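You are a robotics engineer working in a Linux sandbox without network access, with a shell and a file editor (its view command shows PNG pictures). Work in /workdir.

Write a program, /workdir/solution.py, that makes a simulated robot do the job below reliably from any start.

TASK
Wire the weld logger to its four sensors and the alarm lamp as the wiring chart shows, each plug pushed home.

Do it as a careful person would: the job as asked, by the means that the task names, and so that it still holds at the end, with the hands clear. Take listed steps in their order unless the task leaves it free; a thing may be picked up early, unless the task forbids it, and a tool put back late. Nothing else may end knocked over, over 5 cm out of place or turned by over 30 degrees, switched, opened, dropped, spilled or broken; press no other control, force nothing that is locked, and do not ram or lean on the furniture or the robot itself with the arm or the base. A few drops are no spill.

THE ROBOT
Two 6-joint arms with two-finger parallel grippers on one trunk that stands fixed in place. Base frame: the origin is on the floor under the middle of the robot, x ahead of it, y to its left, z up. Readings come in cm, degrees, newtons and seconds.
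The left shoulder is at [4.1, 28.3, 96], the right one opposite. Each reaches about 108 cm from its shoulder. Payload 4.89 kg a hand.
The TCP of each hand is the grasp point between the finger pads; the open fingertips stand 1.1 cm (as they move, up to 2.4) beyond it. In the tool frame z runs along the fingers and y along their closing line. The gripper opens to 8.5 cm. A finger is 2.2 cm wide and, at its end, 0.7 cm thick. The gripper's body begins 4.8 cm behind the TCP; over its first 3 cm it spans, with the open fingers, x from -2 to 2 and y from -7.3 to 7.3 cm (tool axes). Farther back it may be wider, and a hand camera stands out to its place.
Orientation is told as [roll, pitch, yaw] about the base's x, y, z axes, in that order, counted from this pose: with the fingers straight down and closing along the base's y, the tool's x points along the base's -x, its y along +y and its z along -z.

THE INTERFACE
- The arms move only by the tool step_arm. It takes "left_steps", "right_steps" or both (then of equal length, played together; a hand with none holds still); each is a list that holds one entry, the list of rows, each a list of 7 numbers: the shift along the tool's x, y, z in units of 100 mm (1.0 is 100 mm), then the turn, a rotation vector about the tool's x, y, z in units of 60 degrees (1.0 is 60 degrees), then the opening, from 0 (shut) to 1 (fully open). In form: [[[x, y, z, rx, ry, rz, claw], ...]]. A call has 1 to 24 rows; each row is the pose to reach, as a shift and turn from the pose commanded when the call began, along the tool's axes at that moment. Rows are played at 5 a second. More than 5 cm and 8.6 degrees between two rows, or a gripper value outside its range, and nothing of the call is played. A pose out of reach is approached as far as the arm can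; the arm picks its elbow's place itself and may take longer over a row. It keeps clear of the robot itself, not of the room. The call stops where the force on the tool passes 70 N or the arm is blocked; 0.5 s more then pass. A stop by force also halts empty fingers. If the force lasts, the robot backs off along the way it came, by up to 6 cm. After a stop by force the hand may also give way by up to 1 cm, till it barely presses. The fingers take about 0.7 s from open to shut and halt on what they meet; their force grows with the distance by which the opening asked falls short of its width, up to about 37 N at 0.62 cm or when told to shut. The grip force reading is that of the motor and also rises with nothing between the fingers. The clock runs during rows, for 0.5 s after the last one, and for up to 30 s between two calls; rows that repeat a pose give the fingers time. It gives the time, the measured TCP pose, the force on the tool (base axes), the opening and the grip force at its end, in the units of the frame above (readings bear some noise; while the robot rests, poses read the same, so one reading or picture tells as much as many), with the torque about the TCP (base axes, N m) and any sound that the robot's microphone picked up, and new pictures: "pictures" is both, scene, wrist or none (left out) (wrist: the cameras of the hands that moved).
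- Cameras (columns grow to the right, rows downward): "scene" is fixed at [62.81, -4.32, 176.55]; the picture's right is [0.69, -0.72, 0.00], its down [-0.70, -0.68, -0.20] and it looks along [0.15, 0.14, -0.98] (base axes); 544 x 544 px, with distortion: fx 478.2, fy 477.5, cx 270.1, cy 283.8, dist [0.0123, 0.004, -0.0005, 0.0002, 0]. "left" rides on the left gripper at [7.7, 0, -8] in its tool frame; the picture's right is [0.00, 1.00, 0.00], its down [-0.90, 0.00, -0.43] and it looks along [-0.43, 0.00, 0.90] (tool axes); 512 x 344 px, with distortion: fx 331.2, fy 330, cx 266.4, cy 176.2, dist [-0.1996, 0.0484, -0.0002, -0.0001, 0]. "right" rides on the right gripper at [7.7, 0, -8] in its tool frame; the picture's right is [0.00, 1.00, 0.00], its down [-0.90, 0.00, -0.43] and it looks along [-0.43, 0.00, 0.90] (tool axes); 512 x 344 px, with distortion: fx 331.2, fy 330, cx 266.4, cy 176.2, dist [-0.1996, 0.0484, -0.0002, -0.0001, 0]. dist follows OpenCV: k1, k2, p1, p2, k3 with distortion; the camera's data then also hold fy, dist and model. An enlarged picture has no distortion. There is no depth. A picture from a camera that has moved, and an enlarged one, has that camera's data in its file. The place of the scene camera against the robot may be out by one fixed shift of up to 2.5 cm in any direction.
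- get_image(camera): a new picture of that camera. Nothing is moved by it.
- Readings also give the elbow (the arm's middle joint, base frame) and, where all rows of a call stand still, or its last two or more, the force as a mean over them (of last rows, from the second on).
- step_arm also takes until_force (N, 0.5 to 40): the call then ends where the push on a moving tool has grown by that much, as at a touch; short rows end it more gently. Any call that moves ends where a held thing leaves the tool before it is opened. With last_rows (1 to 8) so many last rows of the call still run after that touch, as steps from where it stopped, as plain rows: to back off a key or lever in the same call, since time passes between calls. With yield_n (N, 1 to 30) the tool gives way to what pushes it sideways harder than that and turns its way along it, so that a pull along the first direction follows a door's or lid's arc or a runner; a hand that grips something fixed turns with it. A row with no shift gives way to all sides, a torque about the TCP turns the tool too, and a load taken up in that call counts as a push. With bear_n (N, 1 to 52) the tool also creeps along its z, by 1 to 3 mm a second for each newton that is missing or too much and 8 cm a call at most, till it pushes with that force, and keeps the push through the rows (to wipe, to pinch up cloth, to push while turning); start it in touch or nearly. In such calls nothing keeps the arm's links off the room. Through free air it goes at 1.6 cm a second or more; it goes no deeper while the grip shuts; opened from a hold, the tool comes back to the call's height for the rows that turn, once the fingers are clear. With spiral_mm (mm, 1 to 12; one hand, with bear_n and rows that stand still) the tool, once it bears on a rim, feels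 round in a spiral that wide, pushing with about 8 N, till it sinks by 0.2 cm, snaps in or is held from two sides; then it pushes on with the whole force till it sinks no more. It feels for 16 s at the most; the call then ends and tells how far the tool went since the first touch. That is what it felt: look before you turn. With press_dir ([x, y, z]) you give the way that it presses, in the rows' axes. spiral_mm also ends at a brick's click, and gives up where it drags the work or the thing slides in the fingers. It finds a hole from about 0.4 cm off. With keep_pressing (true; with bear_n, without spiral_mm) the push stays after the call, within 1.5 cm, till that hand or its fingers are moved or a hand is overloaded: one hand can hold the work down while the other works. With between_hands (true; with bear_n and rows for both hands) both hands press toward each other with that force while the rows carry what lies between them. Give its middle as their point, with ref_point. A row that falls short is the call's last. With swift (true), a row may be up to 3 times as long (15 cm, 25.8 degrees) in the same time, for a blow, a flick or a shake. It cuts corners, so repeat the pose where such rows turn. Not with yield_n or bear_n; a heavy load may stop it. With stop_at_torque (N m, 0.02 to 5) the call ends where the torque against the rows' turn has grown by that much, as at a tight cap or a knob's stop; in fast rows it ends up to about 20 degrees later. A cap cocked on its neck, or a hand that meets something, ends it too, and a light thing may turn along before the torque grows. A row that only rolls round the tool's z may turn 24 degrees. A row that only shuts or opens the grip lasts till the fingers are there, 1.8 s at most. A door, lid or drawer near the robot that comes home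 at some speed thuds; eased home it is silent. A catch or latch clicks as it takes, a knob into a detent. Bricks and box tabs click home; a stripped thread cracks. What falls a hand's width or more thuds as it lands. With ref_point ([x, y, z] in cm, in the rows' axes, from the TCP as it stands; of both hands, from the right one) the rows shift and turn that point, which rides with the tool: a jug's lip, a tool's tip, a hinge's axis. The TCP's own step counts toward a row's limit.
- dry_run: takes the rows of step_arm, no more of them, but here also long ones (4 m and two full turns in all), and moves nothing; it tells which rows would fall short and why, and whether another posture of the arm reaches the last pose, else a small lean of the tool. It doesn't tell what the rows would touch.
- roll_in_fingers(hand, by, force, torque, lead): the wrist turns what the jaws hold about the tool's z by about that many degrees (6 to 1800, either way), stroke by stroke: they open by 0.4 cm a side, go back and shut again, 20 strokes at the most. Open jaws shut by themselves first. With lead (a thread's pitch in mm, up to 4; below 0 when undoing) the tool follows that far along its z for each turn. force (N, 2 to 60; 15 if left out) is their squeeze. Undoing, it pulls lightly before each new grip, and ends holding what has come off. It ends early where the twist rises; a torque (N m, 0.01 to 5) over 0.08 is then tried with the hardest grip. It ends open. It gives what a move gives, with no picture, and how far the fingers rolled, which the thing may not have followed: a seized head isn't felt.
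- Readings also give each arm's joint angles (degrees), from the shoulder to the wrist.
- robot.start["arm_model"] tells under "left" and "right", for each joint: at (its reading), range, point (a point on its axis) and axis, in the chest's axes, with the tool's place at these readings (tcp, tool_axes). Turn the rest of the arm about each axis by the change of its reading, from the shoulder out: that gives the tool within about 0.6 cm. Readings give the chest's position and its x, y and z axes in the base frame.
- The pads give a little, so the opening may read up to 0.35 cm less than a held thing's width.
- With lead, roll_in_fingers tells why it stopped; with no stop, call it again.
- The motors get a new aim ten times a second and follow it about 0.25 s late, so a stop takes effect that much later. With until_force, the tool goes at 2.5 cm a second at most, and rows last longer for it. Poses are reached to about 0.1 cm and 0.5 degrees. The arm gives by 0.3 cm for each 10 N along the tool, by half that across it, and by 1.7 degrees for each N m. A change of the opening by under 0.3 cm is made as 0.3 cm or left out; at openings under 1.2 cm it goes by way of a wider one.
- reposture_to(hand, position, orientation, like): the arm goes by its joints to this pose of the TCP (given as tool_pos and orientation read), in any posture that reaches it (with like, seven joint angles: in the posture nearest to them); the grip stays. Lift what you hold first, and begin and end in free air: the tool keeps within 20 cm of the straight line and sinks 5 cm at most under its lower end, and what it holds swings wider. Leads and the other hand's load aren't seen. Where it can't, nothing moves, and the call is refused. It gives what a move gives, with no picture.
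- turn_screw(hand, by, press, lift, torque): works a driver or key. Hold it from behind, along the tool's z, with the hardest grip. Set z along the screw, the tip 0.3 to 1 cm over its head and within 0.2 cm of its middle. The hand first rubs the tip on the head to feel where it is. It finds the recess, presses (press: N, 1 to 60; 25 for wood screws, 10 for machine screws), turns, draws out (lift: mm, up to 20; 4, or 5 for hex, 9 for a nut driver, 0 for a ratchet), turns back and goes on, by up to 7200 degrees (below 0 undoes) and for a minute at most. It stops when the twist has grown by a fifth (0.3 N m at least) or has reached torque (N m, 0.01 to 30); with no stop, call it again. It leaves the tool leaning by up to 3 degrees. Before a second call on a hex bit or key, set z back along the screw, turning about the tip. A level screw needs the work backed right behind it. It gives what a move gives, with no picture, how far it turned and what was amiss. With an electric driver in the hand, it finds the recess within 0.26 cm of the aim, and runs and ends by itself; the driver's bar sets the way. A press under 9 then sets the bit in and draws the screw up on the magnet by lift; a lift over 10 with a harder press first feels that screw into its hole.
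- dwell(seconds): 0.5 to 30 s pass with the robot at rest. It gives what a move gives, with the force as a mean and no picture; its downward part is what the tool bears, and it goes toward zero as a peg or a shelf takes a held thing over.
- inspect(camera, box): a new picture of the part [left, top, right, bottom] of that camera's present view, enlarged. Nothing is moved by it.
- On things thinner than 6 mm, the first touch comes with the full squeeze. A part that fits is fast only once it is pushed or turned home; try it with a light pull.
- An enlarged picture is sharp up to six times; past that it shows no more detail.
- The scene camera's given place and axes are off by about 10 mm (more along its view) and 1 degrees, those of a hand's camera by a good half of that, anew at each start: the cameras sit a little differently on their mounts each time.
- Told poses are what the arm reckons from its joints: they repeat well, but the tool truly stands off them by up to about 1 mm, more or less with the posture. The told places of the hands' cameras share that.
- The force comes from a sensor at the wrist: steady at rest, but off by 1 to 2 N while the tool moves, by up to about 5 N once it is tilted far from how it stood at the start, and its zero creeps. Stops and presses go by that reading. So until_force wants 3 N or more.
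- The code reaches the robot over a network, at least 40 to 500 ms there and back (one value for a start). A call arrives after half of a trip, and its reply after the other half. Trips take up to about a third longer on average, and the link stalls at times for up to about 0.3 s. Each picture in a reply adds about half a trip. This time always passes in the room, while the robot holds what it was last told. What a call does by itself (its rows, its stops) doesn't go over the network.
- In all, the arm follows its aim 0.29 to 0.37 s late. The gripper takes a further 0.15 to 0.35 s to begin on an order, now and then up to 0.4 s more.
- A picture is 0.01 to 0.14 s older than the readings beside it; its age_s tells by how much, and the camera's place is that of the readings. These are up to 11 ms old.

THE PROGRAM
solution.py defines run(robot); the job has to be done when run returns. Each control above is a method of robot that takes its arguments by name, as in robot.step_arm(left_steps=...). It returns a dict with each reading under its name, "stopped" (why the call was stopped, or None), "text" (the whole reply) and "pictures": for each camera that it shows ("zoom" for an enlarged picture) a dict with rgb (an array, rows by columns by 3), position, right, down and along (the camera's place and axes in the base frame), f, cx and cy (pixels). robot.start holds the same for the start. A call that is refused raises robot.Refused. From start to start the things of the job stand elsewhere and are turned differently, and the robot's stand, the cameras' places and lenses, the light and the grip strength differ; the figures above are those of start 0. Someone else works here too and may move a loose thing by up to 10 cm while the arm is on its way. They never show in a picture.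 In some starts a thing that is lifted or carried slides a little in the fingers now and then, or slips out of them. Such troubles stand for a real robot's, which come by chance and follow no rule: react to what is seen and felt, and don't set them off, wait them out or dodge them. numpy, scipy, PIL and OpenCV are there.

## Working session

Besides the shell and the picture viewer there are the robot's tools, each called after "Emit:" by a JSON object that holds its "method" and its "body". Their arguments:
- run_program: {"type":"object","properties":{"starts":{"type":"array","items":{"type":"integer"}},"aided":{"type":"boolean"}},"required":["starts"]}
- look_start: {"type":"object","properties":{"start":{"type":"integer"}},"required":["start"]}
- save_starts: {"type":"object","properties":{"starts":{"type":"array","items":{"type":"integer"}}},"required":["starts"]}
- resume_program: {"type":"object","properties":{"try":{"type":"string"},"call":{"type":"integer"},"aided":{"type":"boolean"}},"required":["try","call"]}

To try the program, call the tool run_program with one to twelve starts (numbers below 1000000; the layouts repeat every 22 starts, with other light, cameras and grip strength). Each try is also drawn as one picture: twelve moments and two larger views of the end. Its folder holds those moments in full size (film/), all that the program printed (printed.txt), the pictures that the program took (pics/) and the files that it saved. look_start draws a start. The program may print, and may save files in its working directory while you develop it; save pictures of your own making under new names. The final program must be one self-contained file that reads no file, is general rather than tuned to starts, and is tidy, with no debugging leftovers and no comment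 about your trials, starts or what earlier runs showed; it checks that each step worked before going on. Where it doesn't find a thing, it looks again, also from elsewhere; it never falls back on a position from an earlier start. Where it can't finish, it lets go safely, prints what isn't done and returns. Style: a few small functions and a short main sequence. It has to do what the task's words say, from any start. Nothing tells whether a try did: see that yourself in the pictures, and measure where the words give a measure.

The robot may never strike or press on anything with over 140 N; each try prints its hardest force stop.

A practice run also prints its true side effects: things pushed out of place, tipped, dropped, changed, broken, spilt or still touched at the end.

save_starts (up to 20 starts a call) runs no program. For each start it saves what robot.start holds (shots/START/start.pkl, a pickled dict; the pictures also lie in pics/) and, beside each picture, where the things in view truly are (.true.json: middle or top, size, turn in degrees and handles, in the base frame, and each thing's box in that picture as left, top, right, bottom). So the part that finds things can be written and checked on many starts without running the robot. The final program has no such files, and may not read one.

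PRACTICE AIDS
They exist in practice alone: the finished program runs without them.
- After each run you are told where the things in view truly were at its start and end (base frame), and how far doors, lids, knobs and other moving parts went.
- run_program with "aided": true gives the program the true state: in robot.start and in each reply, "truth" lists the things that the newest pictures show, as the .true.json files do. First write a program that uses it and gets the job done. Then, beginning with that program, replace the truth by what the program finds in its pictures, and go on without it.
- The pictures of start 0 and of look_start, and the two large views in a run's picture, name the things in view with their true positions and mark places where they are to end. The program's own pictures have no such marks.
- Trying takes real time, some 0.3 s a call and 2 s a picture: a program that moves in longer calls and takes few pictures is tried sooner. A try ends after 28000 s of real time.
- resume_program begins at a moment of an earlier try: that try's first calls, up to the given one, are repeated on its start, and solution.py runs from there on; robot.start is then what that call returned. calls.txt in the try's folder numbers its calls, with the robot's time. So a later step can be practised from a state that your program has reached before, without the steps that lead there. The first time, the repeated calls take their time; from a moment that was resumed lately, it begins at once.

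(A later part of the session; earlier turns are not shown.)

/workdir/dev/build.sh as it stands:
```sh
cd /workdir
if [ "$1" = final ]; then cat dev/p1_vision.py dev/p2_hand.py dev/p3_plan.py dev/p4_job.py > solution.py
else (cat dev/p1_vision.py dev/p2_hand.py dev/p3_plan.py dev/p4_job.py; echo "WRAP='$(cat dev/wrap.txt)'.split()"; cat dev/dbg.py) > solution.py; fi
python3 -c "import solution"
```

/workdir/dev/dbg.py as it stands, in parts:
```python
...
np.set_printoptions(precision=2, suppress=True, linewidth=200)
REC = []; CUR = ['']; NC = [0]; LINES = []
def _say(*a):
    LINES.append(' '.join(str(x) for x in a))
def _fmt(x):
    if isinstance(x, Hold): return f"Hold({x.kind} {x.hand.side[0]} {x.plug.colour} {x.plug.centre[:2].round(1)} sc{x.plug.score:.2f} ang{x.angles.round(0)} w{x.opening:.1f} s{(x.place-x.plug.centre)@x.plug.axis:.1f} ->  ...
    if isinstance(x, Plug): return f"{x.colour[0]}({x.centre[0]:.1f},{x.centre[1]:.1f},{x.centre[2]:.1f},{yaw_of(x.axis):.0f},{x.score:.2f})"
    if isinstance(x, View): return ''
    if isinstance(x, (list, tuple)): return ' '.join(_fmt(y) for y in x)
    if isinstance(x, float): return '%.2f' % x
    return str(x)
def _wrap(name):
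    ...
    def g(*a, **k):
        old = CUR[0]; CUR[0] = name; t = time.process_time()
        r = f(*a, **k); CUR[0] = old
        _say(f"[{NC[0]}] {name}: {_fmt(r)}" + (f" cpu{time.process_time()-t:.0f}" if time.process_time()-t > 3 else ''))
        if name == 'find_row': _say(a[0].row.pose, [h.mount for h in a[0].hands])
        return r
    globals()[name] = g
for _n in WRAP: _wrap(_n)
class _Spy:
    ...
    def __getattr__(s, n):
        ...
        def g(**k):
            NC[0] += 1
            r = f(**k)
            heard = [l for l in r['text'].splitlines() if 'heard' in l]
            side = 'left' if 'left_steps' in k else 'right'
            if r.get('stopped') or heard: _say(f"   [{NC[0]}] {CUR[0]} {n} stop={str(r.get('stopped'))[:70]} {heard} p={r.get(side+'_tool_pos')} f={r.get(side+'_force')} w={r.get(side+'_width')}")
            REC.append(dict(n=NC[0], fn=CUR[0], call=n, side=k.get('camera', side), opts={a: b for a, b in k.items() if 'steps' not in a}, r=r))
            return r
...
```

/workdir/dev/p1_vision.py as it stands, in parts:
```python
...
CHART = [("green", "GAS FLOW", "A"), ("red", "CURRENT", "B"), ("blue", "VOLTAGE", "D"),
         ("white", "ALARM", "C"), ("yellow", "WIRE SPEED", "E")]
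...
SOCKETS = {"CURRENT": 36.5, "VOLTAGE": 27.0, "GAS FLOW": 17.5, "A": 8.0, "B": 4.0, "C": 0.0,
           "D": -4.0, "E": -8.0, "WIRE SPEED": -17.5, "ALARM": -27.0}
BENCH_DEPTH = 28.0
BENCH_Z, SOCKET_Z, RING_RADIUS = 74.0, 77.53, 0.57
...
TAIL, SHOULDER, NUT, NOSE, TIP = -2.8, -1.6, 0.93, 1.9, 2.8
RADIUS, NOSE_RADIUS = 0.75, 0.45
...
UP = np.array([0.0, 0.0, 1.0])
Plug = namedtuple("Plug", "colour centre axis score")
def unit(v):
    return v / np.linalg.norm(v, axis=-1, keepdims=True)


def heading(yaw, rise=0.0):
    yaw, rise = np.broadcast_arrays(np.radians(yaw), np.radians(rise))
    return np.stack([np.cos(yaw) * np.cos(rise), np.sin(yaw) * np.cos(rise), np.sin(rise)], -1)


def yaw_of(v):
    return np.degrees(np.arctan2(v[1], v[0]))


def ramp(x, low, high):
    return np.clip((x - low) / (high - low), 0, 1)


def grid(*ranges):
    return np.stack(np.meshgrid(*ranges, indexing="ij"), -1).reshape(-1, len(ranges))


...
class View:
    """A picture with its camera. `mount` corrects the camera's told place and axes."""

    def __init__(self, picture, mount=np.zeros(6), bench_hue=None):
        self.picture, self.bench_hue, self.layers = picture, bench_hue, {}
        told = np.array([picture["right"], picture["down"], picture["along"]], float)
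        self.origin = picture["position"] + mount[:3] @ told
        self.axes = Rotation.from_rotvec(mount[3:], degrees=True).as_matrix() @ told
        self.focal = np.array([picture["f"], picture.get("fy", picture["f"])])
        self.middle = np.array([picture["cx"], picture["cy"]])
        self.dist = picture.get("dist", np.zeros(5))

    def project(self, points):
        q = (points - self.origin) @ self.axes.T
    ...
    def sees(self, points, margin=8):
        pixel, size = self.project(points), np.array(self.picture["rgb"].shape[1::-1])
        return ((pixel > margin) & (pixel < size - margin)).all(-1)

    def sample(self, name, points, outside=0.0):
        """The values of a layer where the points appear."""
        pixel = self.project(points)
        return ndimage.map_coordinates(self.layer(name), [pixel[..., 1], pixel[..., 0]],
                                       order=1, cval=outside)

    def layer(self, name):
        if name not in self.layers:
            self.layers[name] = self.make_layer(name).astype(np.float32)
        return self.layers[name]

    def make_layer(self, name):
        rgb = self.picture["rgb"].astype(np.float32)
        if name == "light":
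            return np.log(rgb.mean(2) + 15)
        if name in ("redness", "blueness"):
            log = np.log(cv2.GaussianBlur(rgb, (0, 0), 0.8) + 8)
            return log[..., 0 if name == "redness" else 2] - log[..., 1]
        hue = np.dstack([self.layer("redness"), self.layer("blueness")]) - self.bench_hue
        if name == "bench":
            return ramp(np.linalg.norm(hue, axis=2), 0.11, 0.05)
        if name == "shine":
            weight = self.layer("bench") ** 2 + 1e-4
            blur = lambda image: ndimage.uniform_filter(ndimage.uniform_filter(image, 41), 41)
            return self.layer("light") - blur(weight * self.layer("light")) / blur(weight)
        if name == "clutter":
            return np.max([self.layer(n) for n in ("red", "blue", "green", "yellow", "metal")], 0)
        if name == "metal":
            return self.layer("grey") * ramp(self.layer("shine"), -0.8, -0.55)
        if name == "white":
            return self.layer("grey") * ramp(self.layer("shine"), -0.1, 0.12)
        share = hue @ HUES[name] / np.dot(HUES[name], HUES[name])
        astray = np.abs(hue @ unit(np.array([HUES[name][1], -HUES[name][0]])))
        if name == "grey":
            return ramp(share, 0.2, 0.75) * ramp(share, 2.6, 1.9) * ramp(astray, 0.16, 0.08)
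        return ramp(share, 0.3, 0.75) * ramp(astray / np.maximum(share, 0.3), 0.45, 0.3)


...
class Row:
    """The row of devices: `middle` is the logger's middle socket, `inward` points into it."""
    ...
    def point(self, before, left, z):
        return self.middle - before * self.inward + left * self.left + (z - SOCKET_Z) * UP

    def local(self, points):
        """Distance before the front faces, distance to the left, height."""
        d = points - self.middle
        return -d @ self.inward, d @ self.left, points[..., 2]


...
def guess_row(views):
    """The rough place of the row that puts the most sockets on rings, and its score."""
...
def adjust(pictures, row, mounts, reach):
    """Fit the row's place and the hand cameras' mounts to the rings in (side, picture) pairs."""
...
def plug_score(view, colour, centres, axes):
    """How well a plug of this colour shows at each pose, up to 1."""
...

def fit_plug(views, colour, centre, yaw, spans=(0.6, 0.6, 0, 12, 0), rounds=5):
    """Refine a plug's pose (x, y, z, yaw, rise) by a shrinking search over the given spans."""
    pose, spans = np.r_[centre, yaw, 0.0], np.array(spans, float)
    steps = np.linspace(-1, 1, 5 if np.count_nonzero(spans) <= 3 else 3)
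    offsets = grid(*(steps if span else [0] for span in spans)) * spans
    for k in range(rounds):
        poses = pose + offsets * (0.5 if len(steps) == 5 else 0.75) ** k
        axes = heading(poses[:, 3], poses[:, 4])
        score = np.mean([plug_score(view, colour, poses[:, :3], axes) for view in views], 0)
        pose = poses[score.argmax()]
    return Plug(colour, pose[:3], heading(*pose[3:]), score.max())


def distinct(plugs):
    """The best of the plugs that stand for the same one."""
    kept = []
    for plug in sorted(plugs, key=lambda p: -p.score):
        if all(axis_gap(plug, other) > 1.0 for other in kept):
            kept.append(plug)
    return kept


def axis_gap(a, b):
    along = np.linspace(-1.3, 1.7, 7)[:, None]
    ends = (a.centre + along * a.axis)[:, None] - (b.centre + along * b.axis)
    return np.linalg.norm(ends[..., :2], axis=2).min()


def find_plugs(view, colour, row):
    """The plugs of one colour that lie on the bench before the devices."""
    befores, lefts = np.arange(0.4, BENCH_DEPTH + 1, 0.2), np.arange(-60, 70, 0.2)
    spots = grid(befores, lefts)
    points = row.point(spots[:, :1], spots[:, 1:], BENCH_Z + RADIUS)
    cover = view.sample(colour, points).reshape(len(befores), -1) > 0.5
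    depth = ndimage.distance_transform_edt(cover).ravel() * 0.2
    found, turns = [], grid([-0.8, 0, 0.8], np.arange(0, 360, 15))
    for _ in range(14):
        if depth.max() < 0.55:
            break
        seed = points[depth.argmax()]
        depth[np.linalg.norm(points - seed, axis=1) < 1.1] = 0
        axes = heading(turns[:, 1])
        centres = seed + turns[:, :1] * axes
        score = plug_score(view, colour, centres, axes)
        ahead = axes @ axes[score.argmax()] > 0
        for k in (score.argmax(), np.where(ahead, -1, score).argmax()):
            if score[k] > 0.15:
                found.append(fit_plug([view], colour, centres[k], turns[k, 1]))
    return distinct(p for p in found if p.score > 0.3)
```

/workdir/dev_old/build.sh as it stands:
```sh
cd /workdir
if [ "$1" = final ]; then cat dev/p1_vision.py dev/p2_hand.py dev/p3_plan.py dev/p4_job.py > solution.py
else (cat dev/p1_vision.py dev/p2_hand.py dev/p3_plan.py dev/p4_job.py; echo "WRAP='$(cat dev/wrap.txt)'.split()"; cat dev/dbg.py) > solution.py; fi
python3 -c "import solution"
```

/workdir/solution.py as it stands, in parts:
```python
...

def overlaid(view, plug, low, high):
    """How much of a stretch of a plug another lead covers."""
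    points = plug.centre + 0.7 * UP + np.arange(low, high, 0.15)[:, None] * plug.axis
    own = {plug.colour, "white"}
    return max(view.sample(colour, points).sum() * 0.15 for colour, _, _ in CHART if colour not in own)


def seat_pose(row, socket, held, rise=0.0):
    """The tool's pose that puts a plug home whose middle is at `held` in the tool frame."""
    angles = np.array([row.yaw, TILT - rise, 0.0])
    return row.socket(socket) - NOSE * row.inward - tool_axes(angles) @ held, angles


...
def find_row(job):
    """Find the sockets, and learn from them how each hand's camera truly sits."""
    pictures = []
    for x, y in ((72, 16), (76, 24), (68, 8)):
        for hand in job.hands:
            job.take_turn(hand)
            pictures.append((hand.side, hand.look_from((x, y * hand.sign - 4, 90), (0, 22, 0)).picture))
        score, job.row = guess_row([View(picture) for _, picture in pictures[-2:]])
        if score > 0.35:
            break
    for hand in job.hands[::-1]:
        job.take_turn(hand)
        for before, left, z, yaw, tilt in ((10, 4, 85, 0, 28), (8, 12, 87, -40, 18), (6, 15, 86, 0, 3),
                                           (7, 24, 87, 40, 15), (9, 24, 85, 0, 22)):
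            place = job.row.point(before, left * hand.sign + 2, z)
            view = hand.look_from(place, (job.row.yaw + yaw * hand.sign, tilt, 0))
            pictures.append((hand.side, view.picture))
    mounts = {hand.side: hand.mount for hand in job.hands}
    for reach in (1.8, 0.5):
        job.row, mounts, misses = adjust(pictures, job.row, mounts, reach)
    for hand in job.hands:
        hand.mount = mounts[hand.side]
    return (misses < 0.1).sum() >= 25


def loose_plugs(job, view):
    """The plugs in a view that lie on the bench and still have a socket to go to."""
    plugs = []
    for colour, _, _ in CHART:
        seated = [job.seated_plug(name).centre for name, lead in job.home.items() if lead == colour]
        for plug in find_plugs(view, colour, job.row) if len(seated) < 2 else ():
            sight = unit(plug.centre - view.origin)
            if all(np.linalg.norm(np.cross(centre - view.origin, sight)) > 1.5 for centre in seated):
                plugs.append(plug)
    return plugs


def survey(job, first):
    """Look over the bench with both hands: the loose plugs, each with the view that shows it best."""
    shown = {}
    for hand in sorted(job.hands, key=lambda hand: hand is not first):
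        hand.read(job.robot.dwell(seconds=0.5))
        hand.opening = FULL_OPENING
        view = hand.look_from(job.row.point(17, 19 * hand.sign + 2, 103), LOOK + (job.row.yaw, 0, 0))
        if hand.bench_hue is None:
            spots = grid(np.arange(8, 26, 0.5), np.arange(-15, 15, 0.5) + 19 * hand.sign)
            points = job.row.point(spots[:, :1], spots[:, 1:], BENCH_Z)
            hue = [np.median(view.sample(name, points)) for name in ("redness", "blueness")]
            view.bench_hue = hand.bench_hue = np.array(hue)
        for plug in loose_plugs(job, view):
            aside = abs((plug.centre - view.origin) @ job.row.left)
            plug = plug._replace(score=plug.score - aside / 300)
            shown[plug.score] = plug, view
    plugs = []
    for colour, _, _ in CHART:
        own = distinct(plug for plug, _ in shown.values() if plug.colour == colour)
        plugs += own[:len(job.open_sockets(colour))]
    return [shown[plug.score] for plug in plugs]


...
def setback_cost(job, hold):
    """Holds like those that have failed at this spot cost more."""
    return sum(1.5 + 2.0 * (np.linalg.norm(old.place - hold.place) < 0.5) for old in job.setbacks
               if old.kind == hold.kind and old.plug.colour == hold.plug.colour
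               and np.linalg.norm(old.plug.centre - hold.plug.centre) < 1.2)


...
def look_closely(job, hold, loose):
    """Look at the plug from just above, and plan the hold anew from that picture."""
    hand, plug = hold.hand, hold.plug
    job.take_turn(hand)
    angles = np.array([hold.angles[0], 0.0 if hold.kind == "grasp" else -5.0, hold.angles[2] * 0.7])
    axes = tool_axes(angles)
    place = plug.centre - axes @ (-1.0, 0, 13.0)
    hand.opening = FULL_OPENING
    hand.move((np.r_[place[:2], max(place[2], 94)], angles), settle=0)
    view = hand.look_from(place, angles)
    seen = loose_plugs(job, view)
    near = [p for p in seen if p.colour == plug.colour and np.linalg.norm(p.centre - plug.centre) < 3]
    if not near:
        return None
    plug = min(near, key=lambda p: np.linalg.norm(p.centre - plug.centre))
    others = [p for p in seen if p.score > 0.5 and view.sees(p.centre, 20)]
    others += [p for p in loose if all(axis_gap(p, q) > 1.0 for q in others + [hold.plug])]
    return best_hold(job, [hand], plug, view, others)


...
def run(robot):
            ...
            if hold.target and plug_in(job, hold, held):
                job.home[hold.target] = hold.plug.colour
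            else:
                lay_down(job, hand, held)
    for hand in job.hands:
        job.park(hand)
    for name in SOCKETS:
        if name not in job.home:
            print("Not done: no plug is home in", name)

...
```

```bash
cd /workdir && python3 - <<'E'
s=open('dev/p1_vision.py').read()
s=s.replace('''    """A picture with its camera. `mount` corrects the camera's told place and axes."""

    def __init__(self, picture, mount=np.zeros(6), bench_hue=None):
        self.picture, self.bench_hue, self.layers = picture, bench_hue, {}
''','''    """A picture with its camera, whose told place and axes `mount` corrects.

    `pads` are the corners of the finger pads, which must not be taken for anything else."""

    def __init__(self, picture, mount=np.zeros(6), bench_hue=None, pads=()):
        self.picture, self.bench_hue, self.pads, self.layers = picture, bench_hue, pads, {}
''')
s=s.replace('''        hue = np.dstack([self.layer("redness")''','''        if name == "open":
            mask = np.ones(rgb.shape[:2], np.uint8)
            for corners in self.pads:
                cv2.fillConvexPoly(mask, cv2.convexHull(self.project(corners).astype(np.int32)), 0)
            return mask
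        hue = np.dstack([self.layer("redness")''')
s=s.replace('''        if name == "metal":
''','''        if name == "bulk":
            size = int(0.9 * self.focal[0] / (self.origin[2] - BENCH_Z)) | 1
            disc = cv2.getStructuringElement(cv2.MORPH_ELLIPSE, (size, size))
            return cv2.morphologyEx(self.layer("clutter"), cv2.MORPH_OPEN, disc)
        if name == "metal":
''')
s=s.replace('''            return ramp(share, 0.2, 0.75) * ramp(share, 2.6, 1.9) * ramp(astray, 0.16, 0.08)
''','''            return (ramp(share, 0.2, 0.75) * ramp(share, 2.6, 1.9) * ramp(astray, 0.16, 0.08)
                    * self.layer("open"))
''')
a=s.index('def fit_plug'); b=s.index('def distinct')
s=s[:a]+'''def fit_plug(view, colour, point, yaw, spans=(0.6, 0.6, 0, 12, 0), station=0.0):
    """Refine the pose (x, y, z, yaw, rise) of a plug, whose `station` lies near the point."""
    pose = np.r_[point, yaw, 0.0]
    offsets = grid(*(np.linspace(-span, span, 5) if span else [0] for span in spans))
    for k in range(5):
        poses = pose + offsets / 2 ** k
        axes = heading(poses[:, 3], poses[:, 4])
        centres = poses[:, :3] - station * axes
        score = plug_score(view, colour, centres, axes)
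        best = score.argmax()
        pose = poses[best]
    return Plug(colour, centres[best], axes[best], score[best])


'''+s[b:]
s=s.replace("fit_plug([view], colour","fit_plug(view, colour")
s=s.replace('''            if score[k] > 0.15:''','''            if score[k] > 0.12:''')
s=s.replace('''    return distinct(p for p in found if p.score > 0.3)''','''    return distinct(p for p in found if p.score > (0.3 if colour == "white" else 0.2))''')
open('dev/p1_vision.py','w').write(s)
E
cat > dev/p2_hand.py <<'E'


# ---------------------------------------------------------------- hands

FINGERS_DOWN = np.diag([-1.0, 1.0, -1.0])
FULL_OPENING = 8.5
TCP_TO_WRIST, WRIST_OFFSET, ARM_LENGTH = 24.2, 10.0, 79.5


def tool_axes(angles):
    """Columns x, y, z of the tool for (yaw, forward tilt of the fingers, sideways lean)."""
    yaw, tilt, lean = angles
    return Rotation.from_euler("yxz", [-tilt, lean, yaw], degrees=True).as_matrix() @ FINGERS_DOWN


def fingertip(opening):
    """How far the fingertips stand beyond the TCP: they swing on links."""
    return np.sqrt(5.75 ** 2 - (opening / 2 - 0.55) ** 2) - 3.36


class Hand:
    """One arm with its gripper and camera."""

    def __init__(self, robot, side):
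        self.robot, self.side, self.sign = robot, side, 1 if side == "left" else -1
        self.mount, self.bench_hue, self.opening = np.zeros(6), None, FULL_OPENING
        self.angles, self.heard, self.other = np.zeros(3), "", None
        self.read(robot.start)

    def read(self, reply):
        self.heard += "".join(line for line in reply["text"].splitlines() if "heard" in line)
        self.place = np.array(reply[self.side + "_tool_pos"], float)
        self.force = np.array(reply[self.side + "_force"], float)
        self.width = reply[self.side + "_width"]
        turn = Rotation.from_euler("xyz", reply[self.side + "_orientation"], degrees=True)
        self.axes = turn.as_matrix() @ FINGERS_DOWN
        pitch, lean, yaw = turn.as_euler("yxz", degrees=True)
        yaw += 360 * round((self.angles[0] - yaw) / 360)
        self.angles = np.array([yaw, -pitch, lean])

    def path(self, stops, step):
        """Poses, a row apart, on straight lines through (place, angles) stops."""
        poses, last = [], np.r_[self.place, self.angles]
        for place, angles in stops:
            goal = np.r_[place, angles]
            count = max(np.linalg.norm((goal - last)[:3]) / step, np.abs(goal - last)[3:].sum() / 7.5)
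            poses += [np.split(pose, 2) for pose in np.linspace(last, goal, int(count) + 2)[1:]]
            last = goal
        return poses

    def row(self, place, angles):
        turn = Rotation.from_matrix(self.axes.T @ tool_axes(angles)).as_rotvec(degrees=True)
        shift = (place - self.place) @ self.axes
        return [*(shift / 10).tolist(), *(turn / 60).tolist(), self.opening / FULL_OPENING]

    def move(self, *stops, step=4.0, settle=1, other_to=None, **options):
        """Go through the stops, while the other hand may go to one too; False if stopped."""
        paths = {self: self.path(stops, step)}
        if other_to:
            paths[self.other] = self.other.path([other_to], 4.0)
        length = max(map(len, paths.values())) + settle
        for first in range(0, length, 24):
            steps = {}
            for hand, poses in paths.items():
                poses = (poses + poses[-1:] * length)[first:min(first + 24, length)]
                steps[hand.side + "_steps"] = [[hand.row(*pose) for pose in poses]]
                hand.angles = poses[-1][1]
            reply = self.robot.step_arm(**steps, **options)
            self.read(reply)
            self.other.read(reply)
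            if reply["stopped"]:
                return False
        return True

    def shift(self, *shifts, **options):
        return self.move(*((self.place + by, self.angles) for by in shifts), **options)

    def grip(self, opening):
        self.opening = float(opening)
        self.shift(0, settle=5)

    def reach_to_spare(self, place, angles):
        """By how much the arm could reach farther than this pose with its elbow still bent."""
        shoulder = np.add(self.robot.start["chest position"],
                          self.robot.start["arm_model"][self.side]["point"][0])
        fingers = tool_axes(angles)[:, 2]
        wrist = place - fingers * TCP_TO_WRIST - shoulder
        wrist -= unit(np.cross(fingers, np.cross(UP, wrist))) * WRIST_OFFSET
        return ARM_LENGTH - np.linalg.norm(wrist)

    def wrist_yaw(self, yaw):
        """The yaw nearest to the given one that the wrist allows."""
        return self.sign * np.clip((self.sign * yaw + 192) % 360 - 192, -165, 140)

    def view(self):
        picture = self.robot.get_image(camera=self.side)["pictures"][self.side]
        pad = grid([-1.3, 1.3], np.add([-0.1, 1.2], self.width / 2), np.add([-4, 0.2], fingertip(self.width)))
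        pads = [self.place + pad * (1, side, 1) @ self.axes.T for side in (-1, 1)]
        return View(picture, self.mount, self.bench_hue, pads)
E
cat > dev/p3_plan.py <<'E'


# ---------------------------------------------------------------- ways to hold a plug

# `width` is what the gripper reads if the hold is good; `target` is the socket, if it can go to one.
Hold = namedtuple("Hold", "cost hand plug place angles opening width target")
TILT = 12.0


def gripper_points(opening):
    """Points on the outside of the fingers, their links, the body and the camera (tool frame)."""
    gap, tip = opening / 2, fingertip(opening)
    outline = np.array([(1.1, gap + 0.7, tip), (1.2, gap + 1.4, tip - 0.8), (1.3, gap + 1.6, tip - 3.6),
                        (1.5, gap + 3.25, tip - 5), (2.0, 4.9 + gap / 2, -5.0),
                        (2.0, 6.25 + gap / 4, -7.3), (3.8, 3.8, -9.0)])
    pad = grid([1.1], [gap + 0.1], tip - np.arange(0, 4.0))
    outline = np.vstack([outline, (outline[1:] + outline[:-1]) / 2, pad])
    sides = grid([-1, 0, 1], [-1, 1], [1])
    camera = grid([5.5, 7.7, 9.9], [-2, 0, 2], [-6])
    return np.vstack([(outline[:, None] * sides).reshape(-1, 3), camera])


def device_clearance(row, points):
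    before, left, z = row.local(points)
    top = BENCH_Z + np.where(np.abs(left) < 12, 9.0, 8.0)
    beside = np.maximum(left - 40.5, -31.5 - left)
    housings = np.max([before, z - top, beside], 0)
    fittings = np.max([before + 1.2, z - BENCH_Z - 14, beside, 13 - np.abs(left)], 0)
    return min(housings.min(), fittings.min())


def plug_spine(plug):
    return plug.centre + np.linspace(-1.6, 1.9, 6)[:, None] * plug.axis


def crowding(row, place, angles, opening, others):
    """A cost for how near the gripper comes to the devices and to the spines of other plugs."""
    points = place + gripper_points(opening) @ tool_axes(angles).T
    if device_clearance(row, points) < 0.2:
        return np.inf
    points = np.vstack([points + k * UP for k in (0, 0.7, 1.4)])
    gap = np.linalg.norm(points[:, None] - others, axis=2).min(initial=9) - RADIUS
    return 12 * max(0.25 - gap, 0)


def patch(plug, along, across):
    """Points on the bench beside a plug, between the given limits."""
    spots = grid(np.linspace(*along, 9), np.linspace(*across, 5))
    return plug.centre - 0.15 * UP + spots @ np.array([plug.axis, np.cross(UP, plug.axis)])


def litter(view, row, points):
    """A cost for the leads, and more so the plugs, that cover these points of the bench."""
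    before = row.local(points)[0]
    cover = view.sample("clutter", points) + 3 * view.sample("bulk", points)
    return (cover * (before > 0.4) * (before < BENCH_DEPTH - 0.3)).mean()


def overlaid(view, plug, low, high):
    """How much of a stretch of a plug another lead covers."""
    points = plug.centre + 0.7 * UP + np.arange(low, high, 0.15)[:, None] * plug.axis
    cover = [view.sample(colour, points) for colour, _, _ in CHART if colour != plug.colour]
    stations = np.arange(low, high, 0.15)
    cover[-1 if plug.colour == "yellow" else -2] *= (plug.colour == "white") | (stations < NUT - 0.3)
    return np.max(cover, 0).sum() * 0.15


def seat_pose(row, socket, held, tilt):
    """The tool's pose that puts a plug home whose middle is at `held` in the tool frame."""
    angles = np.array([row.yaw, tilt, 0.0])
    return row.socket(socket) - NOSE * row.inward - tool_axes(angles) @ held, angles


def best_socket(hand, row, sockets, tilt):
    """The cost and name of the best socket within reach; with none, the plug is only moved."""
    spare = {name: hand.reach_to_spare(*seat_pose(row, name, [-0.3, 0, 1.9], tilt)) for name in sockets}
    return min(((cost + max(3 - spare[name], 0) / 4, name) for name, cost in sockets.items()
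                if spare[name] > 0), default=(4.5, None))


def side_holds(hand, view, row, plug, others, sockets):
    """Ways to take a plug across its barrel, upright or leaning away from something."""
    yaw, across = hand.wrist_yaw(yaw_of(plug.axis)), np.cross(UP, plug.axis)
    skew = np.degrees(np.arccos(min(heading(yaw) @ plug.axis, 1)))
    for tilt, lean in ((TILT, 0), (4, -7), (4, 7), (4, -13), (4, 13)) if skew < 16 else ():
        angles = np.array([yaw, tilt, lean])
        axes, plugging = tool_axes(angles), best_socket(hand, row, sockets, tilt)
        margins = [(1.1, 1.1)] if lean else list(product((1.1, 1.55), repeat=2))
        for along, (left, right) in product((-1.4, -0.8, -0.3, 0.3, 1.4), margins):
            place = plug.centre + along * plug.axis + (left - right) / 2 * across
            lowest = place[2] + (gripper_points(left + right) @ axes[2]).min()
            place += (BENCH_Z + 0.03 - lowest) / axes[2, 2] * axes[:, 2]
            if hand.reach_to_spare(place + 4 * UP, angles) < 0:
                continue
            cost, target = plugging if along < 0.5 else (4.0, None)
            cost += crowding(row, place, angles, left + right, others) + skew / 10 + abs(lean) / 9
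            cost += 0.5 * (along + 0.3) ** 2 * (along < 0.5) + 0.3 * (3.1 - left - right)
            stretch = (along - 1.2, along + 1.2)
            cost += 8 * overlaid(view, plug, *stretch)
            for side, inner in ((1, left), (-1, right)):
                cost += 4 * litter(view, row, patch(plug, stretch, (side * 0.98, side * (inner + 0.1))))
                cost += (2 + abs(lean) / 3) * litter(
                    view, row, patch(plug, stretch, (side * inner, side * (inner + 0.8))))
            yield Hold(cost, hand, plug, place, angles, left + right, 2 * RADIUS, target)


def end_holds(hand, view, row, plug, others):
    """Ways to pinch a plug between its tip and its shoulder, one finger riding over the boot.

    This needs no room beside the plug, but serves only to lay it elsewhere."""
    length, opening, across = TIP - SHOULDER, 6.4, np.cross(UP, plug.axis)
    for side, offset in product((1, -1), (0, -0.3, 0.3, -0.65, 0.65)):
        angles = np.array([hand.wrist_yaw(yaw_of(plug.axis) - 90 * side), 8, -7 * side])
        shoulder = plug.centre + SHOULDER * plug.axis + offset * across + 0.35 * UP
        place = shoulder - tool_axes(angles) @ (0, -side * (length + 0.1) / 2, fingertip(length))
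        if abs(heading(angles[0]) @ plug.axis) > 0.02 or hand.reach_to_spare(place + 4 * UP, angles) < 0:
            continue
        cost = 3.0 + abs(offset) + abs(angles[0]) / 300 + crowding(row, place, angles, opening, others)
        cost += 6 * overlaid(view, plug, -3.6, -1.4) + 2 * overlaid(view, plug, -1.4, TIP)
        cost += litter(view, row, patch(plug, (TIP + 0.3, TIP + 2), (offset - 1.1, offset + 1.1)))
        yield Hold(cost, hand, plug, place, angles, opening, length, None)
E
cat > dev/p4_job.py <<'E'


# ---------------------------------------------------------------- looking

# Where the two hands look from: before the row, the left hand's and the right hand's way left.
VIEWPOINTS = [(17, 21, -17), (13, 13, -25), (20, 40, -36), (13, 29, -9), (27, 21, -17)]


class Job:
    """What is known of the bench: the row, the plugs that are home, and the holds tried."""

    def __init__(self, robot):
        self.hands = left, right = Hand(robot, "left"), Hand(robot, "right")
        left.other, right.other = right, left
        self.row, self.home, self.tried, self.views = None, {}, [], []

    def open_sockets(self, colour):
        return [name for lead, *ends in CHART for name in ends if lead == colour and name not in self.home]

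    def seated_plug(self, name):
        return Plug(self.home[name], self.row.socket(name) - NOSE * self.row.inward, self.row.inward, 1)

    def parked(self, hand):
        return (58.0, 42.0 * hand.sign + (self.row.middle[1] if self.row else 0), 104.0), np.zeros(3)

    def look_from(self, hand, place, angles):
        """A view from this pose, with the other hand out of the way."""
        hand.opening = hand.other.opening = FULL_OPENING
        parked = self.parked(hand.other)
        away = np.linalg.norm(hand.other.place - parked[0])
        if away > 1 and np.linalg.norm(hand.other.place - place) < 12:
            hand.other.move(parked, settle=0)
        hand.move((place, angles), settle=2, other_to=parked if away > 1 else None)
        return hand.view()


def find_row(job):
    """Find the sockets, and learn from them how each hand's camera truly sits."""
    pictures = []
    for x, y in ((72, 19), (76, 26), (68, 16)):
        job.hands[0].move(((x, y - 4, 90), (0, 22, 0)), settle=2, other_to=((x, -y - 4, 90), (0, 22, 0)))
        pictures += [(hand.side, hand.view().picture) for hand in job.hands]
        score, job.row = guess_row([View(picture) for _, picture in pictures[-2:]])
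        if score > 0.35:
            break
    for hand in job.hands:
        for before, left, z, yaw, tilt in ((9, 24, 85, 0, 22), (7, 24, 87, 40, 15), (6, 15, 86, 0, 3),
                                           (8, 12, 87, -40, 18), (10, 4, 85, 0, 28)):
            place = job.row.point(before, left * hand.sign + 2, z)
            view = job.look_from(hand, place, (job.row.yaw + yaw * hand.sign, tilt, 0))
            pictures.append((hand.side, view.picture))
    mounts = {hand.side: hand.mount for hand in job.hands}
    for reach in (1.8, 0.5):
        job.row, mounts, misses = adjust(pictures, job.row, mounts, reach)
    for hand in job.hands:
        hand.mount = mounts[hand.side]
    return (misses < 0.1).sum() >= 25


def loose_plugs(job, view):
    """The plugs in a view that lie on the bench and still have a socket to go to."""
    plugs = []
    for colour, _, _ in CHART:
        seated = [job.seated_plug(name).centre for name, lead in job.home.items() if lead == colour]
        for plug in find_plugs(view, colour, job.row) if len(seated) < 2 else ():
            sight = unit(plug.centre - view.origin)
            if all(np.linalg.norm(np.cross(centre - view.origin, sight)) > 1.5 for centre in seated):
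                plugs.append(plug)
    return plugs


def bench_view(job, hand):
    """A view from above the bench; the first one tells what hue the bench has in this camera."""
    view = hand.view()
    if hand.bench_hue is None:
        spots = grid(np.arange(8, 26, 0.5), np.arange(-15, 15, 0.5) + 19 * hand.sign)
        points = job.row.point(spots[:, :1], spots[:, 1:], BENCH_Z)
        hue = [np.median(view.sample(name, points)) for name in ("redness", "blueness")]
        view.bench_hue = hand.bench_hue = np.array(hue)
    return view


def survey(job, viewpoints):
    """Look over the bench with both hands: the loose plugs, each with the view that shows it best."""
    left, right = job.hands
    left.opening = right.opening = FULL_OPENING
    shown, job.views, angles = {}, [], (job.row.yaw, -4, 0)
    for before, *lefts in viewpoints:
        stops = [(job.row.point(before, aside, 103), angles) for aside in lefts]
        left.move(stops[0], settle=2, other_to=stops[1])
        job.views += [bench_view(job, hand) for hand in job.hands]
        for view in job.views[-2:]:
            for plug in loose_plugs(job, view):
                aside = abs((plug.centre - view.origin) @ job.row.left)
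                plug = plug._replace(score=plug.score - aside / 300)
                shown[plug.score] = plug, view
        plugs = []
        for colour, _, _ in CHART:
            own = distinct(plug for plug, _ in shown.values() if plug.colour == colour)
            plugs += own[:len(job.open_sockets(colour))]
        if sum(plug.score > 0.28 for plug in plugs) + len(job.home) == len(SOCKETS):
            break
    return [shown[plug.score] for plug in plugs]


def check_home(job):
    """Look at every seated plug, and strike those off that are no longer in their sockets."""
    row, seen = job.row, dict.fromkeys(job.home, 0)
    for hand, left in zip(job.hands[:1] * 2 + job.hands[1:] * 2, (29, 9, -4, -20)):
        view = job.look_from(hand, row.point(7, left, 93), (row.yaw, 0, 0))
        for name, colour in job.home.items():
            barrel = job.seated_plug(name).centre + np.linspace(-1.3, 0.7, 9)[:, None] * row.inward
            seen[name] = max(seen[name], view.sample(colour, barrel + 0.5 * UP).mean())
    job.home = {name: colour for name, colour in job.home.items() if seen[name] > 0.4}


# ---------------------------------------------------------------- choosing

def socket_costs(job, plug, loose):
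    """A cost for each socket that the plug may go to: its lead would hang over what lies before it."""
    row = job.row
    before, left, _ = row.local(np.reshape([other.centre for other in loose], (-1, 3)))
    mates = [row.local(other.centre)[0] for other in loose if other.colour == plug.colour]
    nearer = bool(mates) and row.local(plug.centre)[0] < mates[0]
    costs = {}
    for name in job.open_sockets(plug.colour):
        beneath = (1.2 * ramp(before, 16, 8) + 4 * ramp(before, 9, 6)) * ramp(abs(left - SOCKETS[name]), 11, 7)
        costs[name] = beneath.sum() + 0.5 * (bool(mates) and nearer == (len(name) == 1))
    return costs


def repeat_cost(job, hold):
    """Holds like those that have failed at this spot cost more."""
    return sum(1 + (old.width == hold.width) + 2 * (np.linalg.norm(old.place - hold.place) < 0.4)
               for old in job.tried if old.plug.colour == hold.plug.colour
               and np.linalg.norm(old.plug.centre - hold.plug.centre) < 1.2)


def best_hold(job, hands, plug, view, loose):
    """The cheapest way to move this plug on, or None."""
    loose = [other for other in loose if axis_gap(other, plug) > 1.0]
    seated = [job.seated_plug(name) for name in job.home]
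    leads = [p._replace(centre=p.centre - 3 * p.axis) for p in seated]
    others = np.reshape([plug_spine(other) for other in loose + seated + leads], (-1, 3))
    sockets = socket_costs(job, plug, loose)
    holds = [hold._replace(cost=hold.cost + repeat_cost(job, hold) + 6 * ramp(plug.score, 0.35, 0.15))
             for hand in hands for hold in (*side_holds(hand, view, job.row, plug, others, sockets),
                                            *end_holds(hand, view, job.row, plug, others))]
    return min((hold for hold in holds if hold.cost < np.inf), key=lambda hold: hold.cost, default=None)


def choose(job, sightings):
    """The hold to try next: plugs near the devices or the bench's edge go first."""
    def urgency(hold):
        before = job.row.local(hold.plug.centre)[0]
        return hold.cost + min(before, 20) / 5 - 3 * ramp(before, BENCH_DEPTH - 5, BENCH_DEPTH - 2)

    loose = [plug for plug, _ in sightings]
    holds = [best_hold(job, job.hands, plug, view, loose) for plug, view in sightings]
    return min(filter(None, holds), key=urgency, default=None)


def look_closely(job, hold, loose):
    """Look at the plug from just above, and plan the hold anew from that picture."""
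    hand, plug = hold.hand, hold.plug
    for tilt in (0, 10, 20):
        angles = np.array([hold.angles[0], tilt, hold.angles[2] / 2])
        place = plug.centre - tool_axes(angles) @ (2, 0, 16)
        if hand.reach_to_spare(place, angles) > 0:
            break
    view = job.look_from(hand, place, angles)
    seen = loose_plugs(job, view)
    near = [p for p in seen if p.colour == plug.colour and np.linalg.norm(p.centre - plug.centre) < 3]
    if not near:
        return None
    plug = min(near, key=lambda p: np.linalg.norm(p.centre - plug.centre) - 2 * p.score)
    others = [p for p in seen if p.score > 0.5 and view.sees(p.centre, 20)]
    others += [p for p in loose if all(axis_gap(p, q) > 1.0 for q in others + [hold.plug])]
    return best_hold(job, [hand], plug, view, others)


def free_spot(job, hold):
    """The shift that takes a plug to the nearest spot of the bench with room all round."""
    row, plug = job.row, hold.plug
    spots = grid(np.arange(7.5, BENCH_DEPTH - 4, 0.7), np.arange(-12, 12.1, 0.7) + row.local(plug.centre)[1])
    shifts = row.point(spots[:, :1], spots[:, 1:], plug.centre[2]) - plug.centre
    cost = 0.12 * np.linalg.norm(shifts, axis=1) + 0.1 * abs(shifts @ plug.axis)
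    for weight, along, across in ((8, (-2.8, 3), (-1, 1)), (10, (-1.8, 1.2), (-2.2, 2.2)), (3, (-4, 4), (-3, 3))):
        points = patch(plug, along, across) + shifts[:, None]
        cost += weight * np.min([view.sample("clutter", points, 1) for view in job.views], 0).mean(1)
    for name in job.home:
        cost += 3 * ramp(spots[:, 0], 13, 8) * ramp(abs(spots[:, 1] - SOCKETS[name]), 7, 3)
    return next((shifts[k] for k in cost.argsort()
                 if hold.hand.reach_to_spare(hold.place + shifts[k], hold.angles) > 1), np.zeros(3))


# ---------------------------------------------------------------- handling

def holding(hold):
    return abs(hold.hand.width - hold.width) < 0.1 * hold.width


def let_go(hand, back=np.zeros(3)):
    hand.grip(hand.width + 1)
    hand.shift(3 * UP + 0.15 * back, (91 - hand.place[2]) * UP + back, step=2.2, settle=0)


def pick_up(hold):
    """Come down along the fingers and grip: the hold as it came to be, or None."""
    hand, fingers = hold.hand, tool_axes(hold.angles)[:, 2]
    way = unit(fingers - hold.plug.axis * (fingers @ hold.plug.axis))
    hand.opening = hold.opening
    hand.move((hold.place - 10 * way, hold.angles), (hold.place - 4 * way, hold.angles), step=2.5)
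    hand.move((hold.place - 1.6 * way, hold.angles), step=0.7, settle=2, until_force=6)
    hand.move((hold.place, hold.angles), step=0.2, until_force=3.5)
    if (hold.place - hand.place) @ way < 0.6:
        hand.grip(0)
        if holding(hold):
            return hold._replace(place=hand.place)
        hand.grip(hold.opening)
    hand.shift(-4 * way, -14 * way, step=2, settle=0)
    return None


def carry(job, hold, place, angles, height):
    """Take the plug over the leads and clear of the devices; False if it snags or slips out."""
    def clear_of_row(point):
        return np.r_[(point - job.row.inward * max(8 - job.row.local(point)[0], 0))[:2], BENCH_Z + height]

    hand = hold.hand
    stops = (clear_of_row(hand.place), hand.angles), (clear_of_row(place), angles), (place, angles)
    return hand.move(*stops, step=3, settle=2, until_force=8) and hand.width > 0.7


def lay_down(job, hold):
    """Put the held plug on a free spot of the bench and let go."""
    hand, place = hold.hand, hold.place + free_spot(job, hold)
    if hand.width > 0.7:
        carry(job, hold, place + 1.5 * UP, hold.angles, 6.5 if hold.target is None else 9.5)
    if hand.width > 0.7:
        hand.shift((place[2] - hand.place[2]) * UP, step=0.3, until_force=3.5)
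    let_go(hand)


def plug_in(job, hold):
    """Push the held plug into its socket till it snaps home; after a miss, see where its tip is."""
    hand, row, socket = hold.hand, job.row, job.row.socket(hold.target)
    held, tilt = (hold.plug.centre - hold.place) @ tool_axes(hold.angles) * (1, 0, 1), hold.angles[1]
    place, angles = seat_pose(row, hold.target, held, tilt)
    if not carry(job, hold, place - 2.2 * row.inward, angles, 9.5):
        return False
    for _ in range(3):
        hand.heard = ""
        hand.move((place - 1.8 * row.inward, angles), (place + 0.9 * row.inward, angles),
                  step=0.16, settle=0, until_force=22)
        if "snap" in hand.heard or hand.width < 0.7:
            return hand.width > 0.7
        seen = fit_plug(hand.view(), hold.plug.colour, socket, row.yaw, (0, 0.4, 1.0, 0, 14), TIP)
        held = (seen.centre - hand.place) @ hand.axes
        tilt = hand.angles[1] - np.degrees(np.arcsin(seen.axis[2]))
        if not hand.shift(-1.5 * row.inward, step=0.2, until_force=5):
            return hand.width > 0.7
        if seen.score < 0.3:
            break
        place, angles = seat_pose(row, hold.target, held, tilt)
    return False


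def advance(job):
    """Find a loose plug and plug it in, or else move it to where it can be taken well."""
    for viewpoints in (VIEWPOINTS[:2], VIEWPOINTS[2:]):
        sightings = survey(job, viewpoints)
        if rough := choose(job, sightings):
            break
    else:
        return
    hold = look_closely(job, rough, [plug for plug, _ in sightings])
    job.tried.append(hold or rough)
    if hold and (hold := pick_up(hold)):
        if hold.target and plug_in(job, hold):
            job.home[hold.target] = hold.plug.colour
            hold.hand.shift(job.row.inward * min(hold.hand.force @ job.row.inward, 0) * 0.02, settle=0)
            let_go(hold.hand, -4 * job.row.inward)
        else:
            lay_down(job, hold)


def run(robot):
    job = Job(robot)
    for _ in range(26 if find_row(job) else 0):
        advance(job)
        if len(job.home) == len(SOCKETS):
            check_home(job)
        if len(job.home) == len(SOCKETS):
            break
    left, right = job.hands
    left.move(job.parked(left), other_to=job.parked(right))
    for name in SOCKETS:
        if name not in job.home:
            print("Not done: no plug is home in", name)
E
python3 - <<'E'
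s=open('/workdir/dev/p3_plan.py').read()
a=s.index('def overlaid'); b=s.index('def seat_pose')
s=s[:a]+'''def overlaid(view, plug, low, high):
    """How much of a stretch of a plug another lead covers; on its metal a white one doesn't show."""
    stations = np.arange(low, high, 0.15)
    points = plug.centre + 0.7 * UP + stations[:, None] * plug.axis
    cover = [view.sample(colour, points) * (colour != "white" or stations < NUT - 0.3)
             for colour, _, _ in CHART if colour != plug.colour]
    return np.max(cover, 0).sum() * 0.15


'''+s[b:]
open('/workdir/dev/p3_plan.py','w').write(s)
s=open('/workdir/dev/dbg.py').read()
s=s.replace("Hold({x.kind} {x.hand.side[0]}","Hold({'end' if x.width>3 else 'side' if x.width>1 else 'lead'} {x.hand.side[0]}")
s=s.replace("""s{(x.place-x.plug.centre)@x.plug.axis:.1f} ->""","""s{(x.place-x.plug.centre)@x.plug.axis:.1f} z{x.place[2]:.2f} ->""")
s=s.replace("""_say(f"[{NC[0]}] {name}: {_fmt(r)}\"""","""_say(f"[{NC[0]} t{T[0]:.0f}] {name}: {_fmt(r)}\"""")
s=s.replace("REC = [];","T = [0]; REC = [];")
s=s.replace("            heard = [l","            T[0] = r.get('t', T[0])\n            heard = [l")
s=s.replace("str(r.get('stopped'))[:70]","str(r.get('stopped'))[11:75]")
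s=s.replace("""        if name == 'find_row'""","""        if name == 'pick_up' and r is None: _say('   width', [e['r'].get(a[0].hand.side+'_width') for e in REC[-4:]], 'z', [e['r'].get(a[0].hand.side+'_tool_pos')[2] for e in REC[-4:]])
        if name == 'check_home': _say(list(a[0].home))
        if name == 'find_row'""")
s=s.replace("""        return r
    globals()[name] = g""","""        if name in ('pick_up', 'plug_in') and SNAP: a[-1].hand.view()
        return r
    globals()[name] = g""").replace("T = [0];","SNAP = False; T = [0];")
s+='''
_fit = fit_plug
def fit_plug(*a):
    r = _fit(*a)
    if len(a) > 5: _say('   seen tip', r.centre + TIP * r.axis - a[2], r.axis, r.score)
    return r
'''
open('/workdir/dev/dbg.py','w').write(s)
E
echo "find_row survey choose look_closely pick_up carry free_spot lay_down plug_in check_home" > dev/wrap.txt; sh dev/build.sh
cat > dev/t_plan.py <<'E'
import sys,pickle,time; sys.path.insert(0,'/workdir')
import solution as S, numpy as np
for run in sys.argv[1:]:
    d=pickle.load(open(f'/workdir/runs/{run}/rec.pkl','rb'))
    class R: start=d['start']
    job=S.Job(R); job.row=S.Row(*d['row'])
    for h in job.hands: h.mount=d['mounts'][h.side]; h.bench_hue=d['hues'][h.side]
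    es=[e for e in d['rec'] if e['fn']=='survey' and e['r'].get('pictures')][:2]
    sight=[]
    for e in es:
        side=list(e['r']['pictures'])[0]
        v=S.View(e['r']['pictures'][side],d['mounts'][side],d['hues'][side]); job.views.append(v)
        sight+=[(p,v) for p in S.loose_plugs(job,v)]
    keep=S.distinct([p for p,_ in sight]); sight=[(p,v) for p,v in sight if any(p is k for k in keep)]
    t=time.time()
    for p,v in sight:
        h=S.best_hold(job,job.hands,p,v,keep); print(S._fmt(h), S.free_spot(job,h) if h else '')
    print(time.time()-t)
E
python3 dev/t_plan.py 008_start0 008_start4
```

```text
Hold(end l green [78.6  2.7] sc0.54 ang[10.  8.  7.] w6.4 s0.9 z76.94 -> None c3.0) [-1.44 -5.    0.  ]
Hold(side l red [68.7  0.6] sc0.56 ang[-86.  12.   0.] w3.1 s-0.7 z76.51 -> CURRENT c0.5) [-4.16 -0.1   0.  ]
Hold(end l blue [69.  14.5] sc0.75 ang[-4.  8.  7.] w6.4 s0.9 z76.94 -> None c3.1) [-4.46 -0.1   0.  ]
Hold(end l blue [73.6 13.3] sc0.74 ang[-7.  8.  7.] w6.4 s0.9 z76.94 -> None c3.2) [-9.04  1.3   0.  ]
None 
Hold(end l green [82.4  3.9] sc0.52 ang[13.  8.  7.] w6.4 s0.9 z76.94 -> None c7.2) [-4.5 -6.4  0. ]
Hold(side l red [72.7  1.3] sc0.53 ang[-86.  12.   0.] w3.1 s-0.7 z76.51 -> CURRENT c0.0) [-8.1 -0.8  0. ]
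Hold(side r white [ 78.9 -17.5] sc0.74 ang[92. 12.  0.] w3.1 s-1.2 z76.51 -> ALARM c2.5) [-3.88 -0.1   0.  ]
Hold(end r white [ 82.9 -17.3] sc0.70 ang[ 2.  8. -7.] w6.4 s0.9 z76.94 -> None c3.0) [-7.85 -0.1   0.  ]
Hold(end l yellow [70.3 -8.8] sc0.53 ang[-6.  8. -7.] w6.4 s0.9 z76.94 -> None c3.0) [ 4.01 -0.1   0.  ]
Hold(end l yellow [66.4 -8.5] sc0.52 ang[-4.  8. -7.] w6.4 s0.9 z76.94 -> None c3.0) [-3.92  0.6   0.  ]
1.2772712707519531
None 
Hold(end l green [83.2  1.8] sc0.62 ang[-2.  8.  7.] w6.4 s0.9 z76.94 -> None c3.6) [-4.03 -1.49  0.  ]
Hold(side l red [66.7  3.3] sc0.71 ang[-92.  12.   0.] w3.1 s-0.7 z76.51 -> CURRENT c0.5) [ 1.97 -5.01  0.  ]
Hold(side l red [70.7  3.2] sc0.70 ang[-92.  12.   0.] w3.1 s-0.7 z76.51 -> CURRENT c0.0) [ 3.62 -0.11  0.  ]
Hold(end l blue [77.3 -6.3] sc0.73 ang[-2.  8.  7.] w6.4 s0.9 z76.94 -> None c3.0) [-4.36 -0.09  0.  ]
Hold(end l blue [81.  -8.9] sc0.73 ang[-17.   8.   7.] w6.4 s0.9 z76.94 -> None c3.1) [-8.82  2.72  0.  ]
Hold(side r white [ 83.1 -20.2] sc0.80 ang[101.  12.   0.] w3.1 s-1.2 z76.51 -> ALARM c1.6) [-8.14 -1.48  0.  ]
Hold(side r white [ 79.  -21.6] sc0.80 ang[112.  12.   0.] w3.1 s-1.2 z76.51 -> ALARM c1.5) [-4.74 -0.79  0.  ]
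Hold(side r yellow [ 69.2 -30.2] sc0.64 ang[124.  12.   0.] w3.1 s-0.7 z76.51 -> WIRE SPEED c0.6) [-1.93 -4.29  0.  ]
Hold(side r yellow [ 74.1 -28.5] sc0.63 ang[104.  12.   0.] w3.1 s-0.7 z76.51 -> WIRE SPEED c0.1) [3.67 0.59 0.  ]
1.048159122467041
```

```bash
cd /workdir && python3 - <<'E'
import re
s=open('dev/p3_plan.py').read()
s=s.replace('''    for side, offset in product((1, -1), (0, -0.3, 0.3, -0.65, 0.65)):
        angles = np.array([hand.wrist_yaw(yaw_of(plug.axis) - 90 * side), 8, -7 * side])''','''    for side, tilt, offset in product((1, -1), (8, 16), (0, -0.3, 0.3, -0.65, 0.65)):
        angles = np.array([hand.wrist_yaw(yaw_of(plug.axis) - 90 * side), tilt, -7 * side])''')
s=s.replace('''        cost = 3.0 + abs(offset) + abs(angles[0]) / 300 + crowding(row, place, angles, opening, others)
''','''        cost = 2.6 + abs(offset) + tilt / 20 + abs(angles[0]) / 300
        cost += crowding(row, place, angles, opening, others)
''')
open('dev/p3_plan.py','w').write(s)
s=open('dev/p4_job.py').read()
s=s.replace('''    sockets = socket_costs(job, plug, loose)
    holds''','''    sockets = socket_costs(job, plug, loose)
    sockets = {name: cost - min(sockets.values()) for name, cost in sockets.items()}
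    holds''')
s=s.replace('''        return hold.cost + min(before, 20) / 5 - 3 * ramp(before, BENCH_DEPTH - 5, BENCH_DEPTH - 2)
''','''        hung_over = min(socket_costs(job, hold.plug, loose).values()) if hold.target else 0
        at_edge = ramp(before, BENCH_DEPTH - 5, BENCH_DEPTH - 2)
        return hold.cost + hung_over + min(before, 20) / 5 - 3 * at_edge
''')
open('dev/p4_job.py','w').write(s)
E
sh dev/build.sh; cat >> dev/t_plan.py <<'E'
p=sight[0][0]; print(S._fmt(p)); h=job.hands[0]
for tilt in (8,16):
    a=np.array([4,tilt,7.]); pl=p.centre+(0,0,2.2)+(-0.5,-1,0); print(h.reach_to_spare(pl,a), S.device_clearance(job.row,pl+S.gripper_points(6.4)@S.tool_axes(a).T))
E
python3 dev/t_plan.py 008_start0 008_start4
```

```text
Hold(side l green [78.6  2.7] sc0.54 ang[-80.  12.   0.] w2.7 s-0.7 z76.55 -> GAS FLOW c0.3) [-1.44 -5.    0.  ]
Hold(side l red [68.7  0.6] sc0.56 ang[-86.  12.   0.] w3.1 s-0.7 z76.51 -> CURRENT c0.0) [-4.16 -0.1   0.  ]
Hold(end l blue [69.  14.5] sc0.75 ang[-4.  8.  7.] w6.4 s0.9 z76.94 -> None c3.1) [-4.46 -0.1   0.  ]
Hold(end l blue [73.6 13.3] sc0.74 ang[-7.  8.  7.] w6.4 s0.9 z76.94 -> None c3.2) [-9.04  1.3   0.  ]
None 
Hold(end l green [82.4  3.9] sc0.52 ang[13. 16.  7.] w6.4 s0.9 z76.88 -> None c6.5) [-4.5 -6.4  0. ]
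Hold(side l red [72.7  1.3] sc0.53 ang[-86.  12.   0.] w3.1 s-0.7 z76.51 -> CURRENT c0.0) [-8.1 -0.8  0. ]
Hold(side r white [ 78.9 -17.5] sc0.74 ang[92. 12.  0.] w3.1 s-1.2 z76.51 -> ALARM c2.0) [-3.88 -0.1   0.  ]
Hold(end r white [ 82.9 -17.3] sc0.70 ang[ 2.  8. -7.] w6.4 s0.9 z76.94 -> None c3.0) [-7.85 -0.1   0.  ]
Hold(side r yellow [70.3 -8.8] sc0.53 ang[84. 12.  0.] w3.1 s-0.7 z76.51 -> WIRE SPEED c0.0) [ 4.01 -0.1   0.  ]
Hold(side r yellow [66.4 -8.5] sc0.52 ang[86. 12.  0.] w3.1 s-0.7 z76.51 -> E c0.0) [-3.92  0.6   0.  ]
1.445838451385498
Hold(end l green [89.6  2.3] sc0.62 ang[ 2. 16.  7.] w6.4 s0.9 z76.88 -> None c3.7) [-14.61   2.04   0.  ]
Hold(end l green [83.2  1.8] sc0.62 ang[-2.  8.  7.] w6.4 s0.9 z76.94 -> None c3.6) [-4.03 -1.49  0.  ]
Hold(side l red [66.7  3.3] sc0.71 ang[-92.  12.   0.] w3.1 s-0.7 z76.51 -> CURRENT c0.0) [ 1.97 -5.01  0.  ]
Hold(side l red [70.7  3.2] sc0.70 ang[-92.  12.   0.] w3.1 s-0.7 z76.51 -> CURRENT c0.0) [ 3.62 -0.11  0.  ]
Hold(side l blue [77.3 -6.3] sc0.73 ang[-92.  12.   0.] w3.1 s-1.8 z76.51 -> VOLTAGE c2.3) [-4.36 -0.09  0.  ]
Hold(end l blue [81.  -8.9] sc0.73 ang[-17.   8.   7.] w6.4 s0.9 z76.94 -> None c3.1) [-8.82  2.72  0.  ]
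Hold(side r white [ 83.1 -20.2] sc0.80 ang[101.  12.   0.] w3.1 s-1.2 z76.51 -> ALARM c1.6) [-8.14 -1.48  0.  ]
Hold(side r white [ 79.  -21.6] sc0.80 ang[112.  12.   0.] w3.1 s-1.2 z76.51 -> ALARM c1.0) [-4.74 -0.79  0.  ]
Hold(side r yellow [ 69.2 -30.2] sc0.64 ang[124.  12.   0.] w3.1 s-0.7 z76.51 -> WIRE SPEED c0.0) [-1.93 -4.29  0.  ]
Hold(side r yellow [ 74.1 -28.5] sc0.63 ang[104.  12.   0.] w3.1 s-0.7 z76.51 -> WIRE SPEED c0.0) [3.67 0.59 0.  ]
1.2686846256256104
g(89.6,2.3,74.8,-88,0.62)
-1.8328629902692342 -0.008957664605231754
0.9183224589595937 -0.01615596930176387
```

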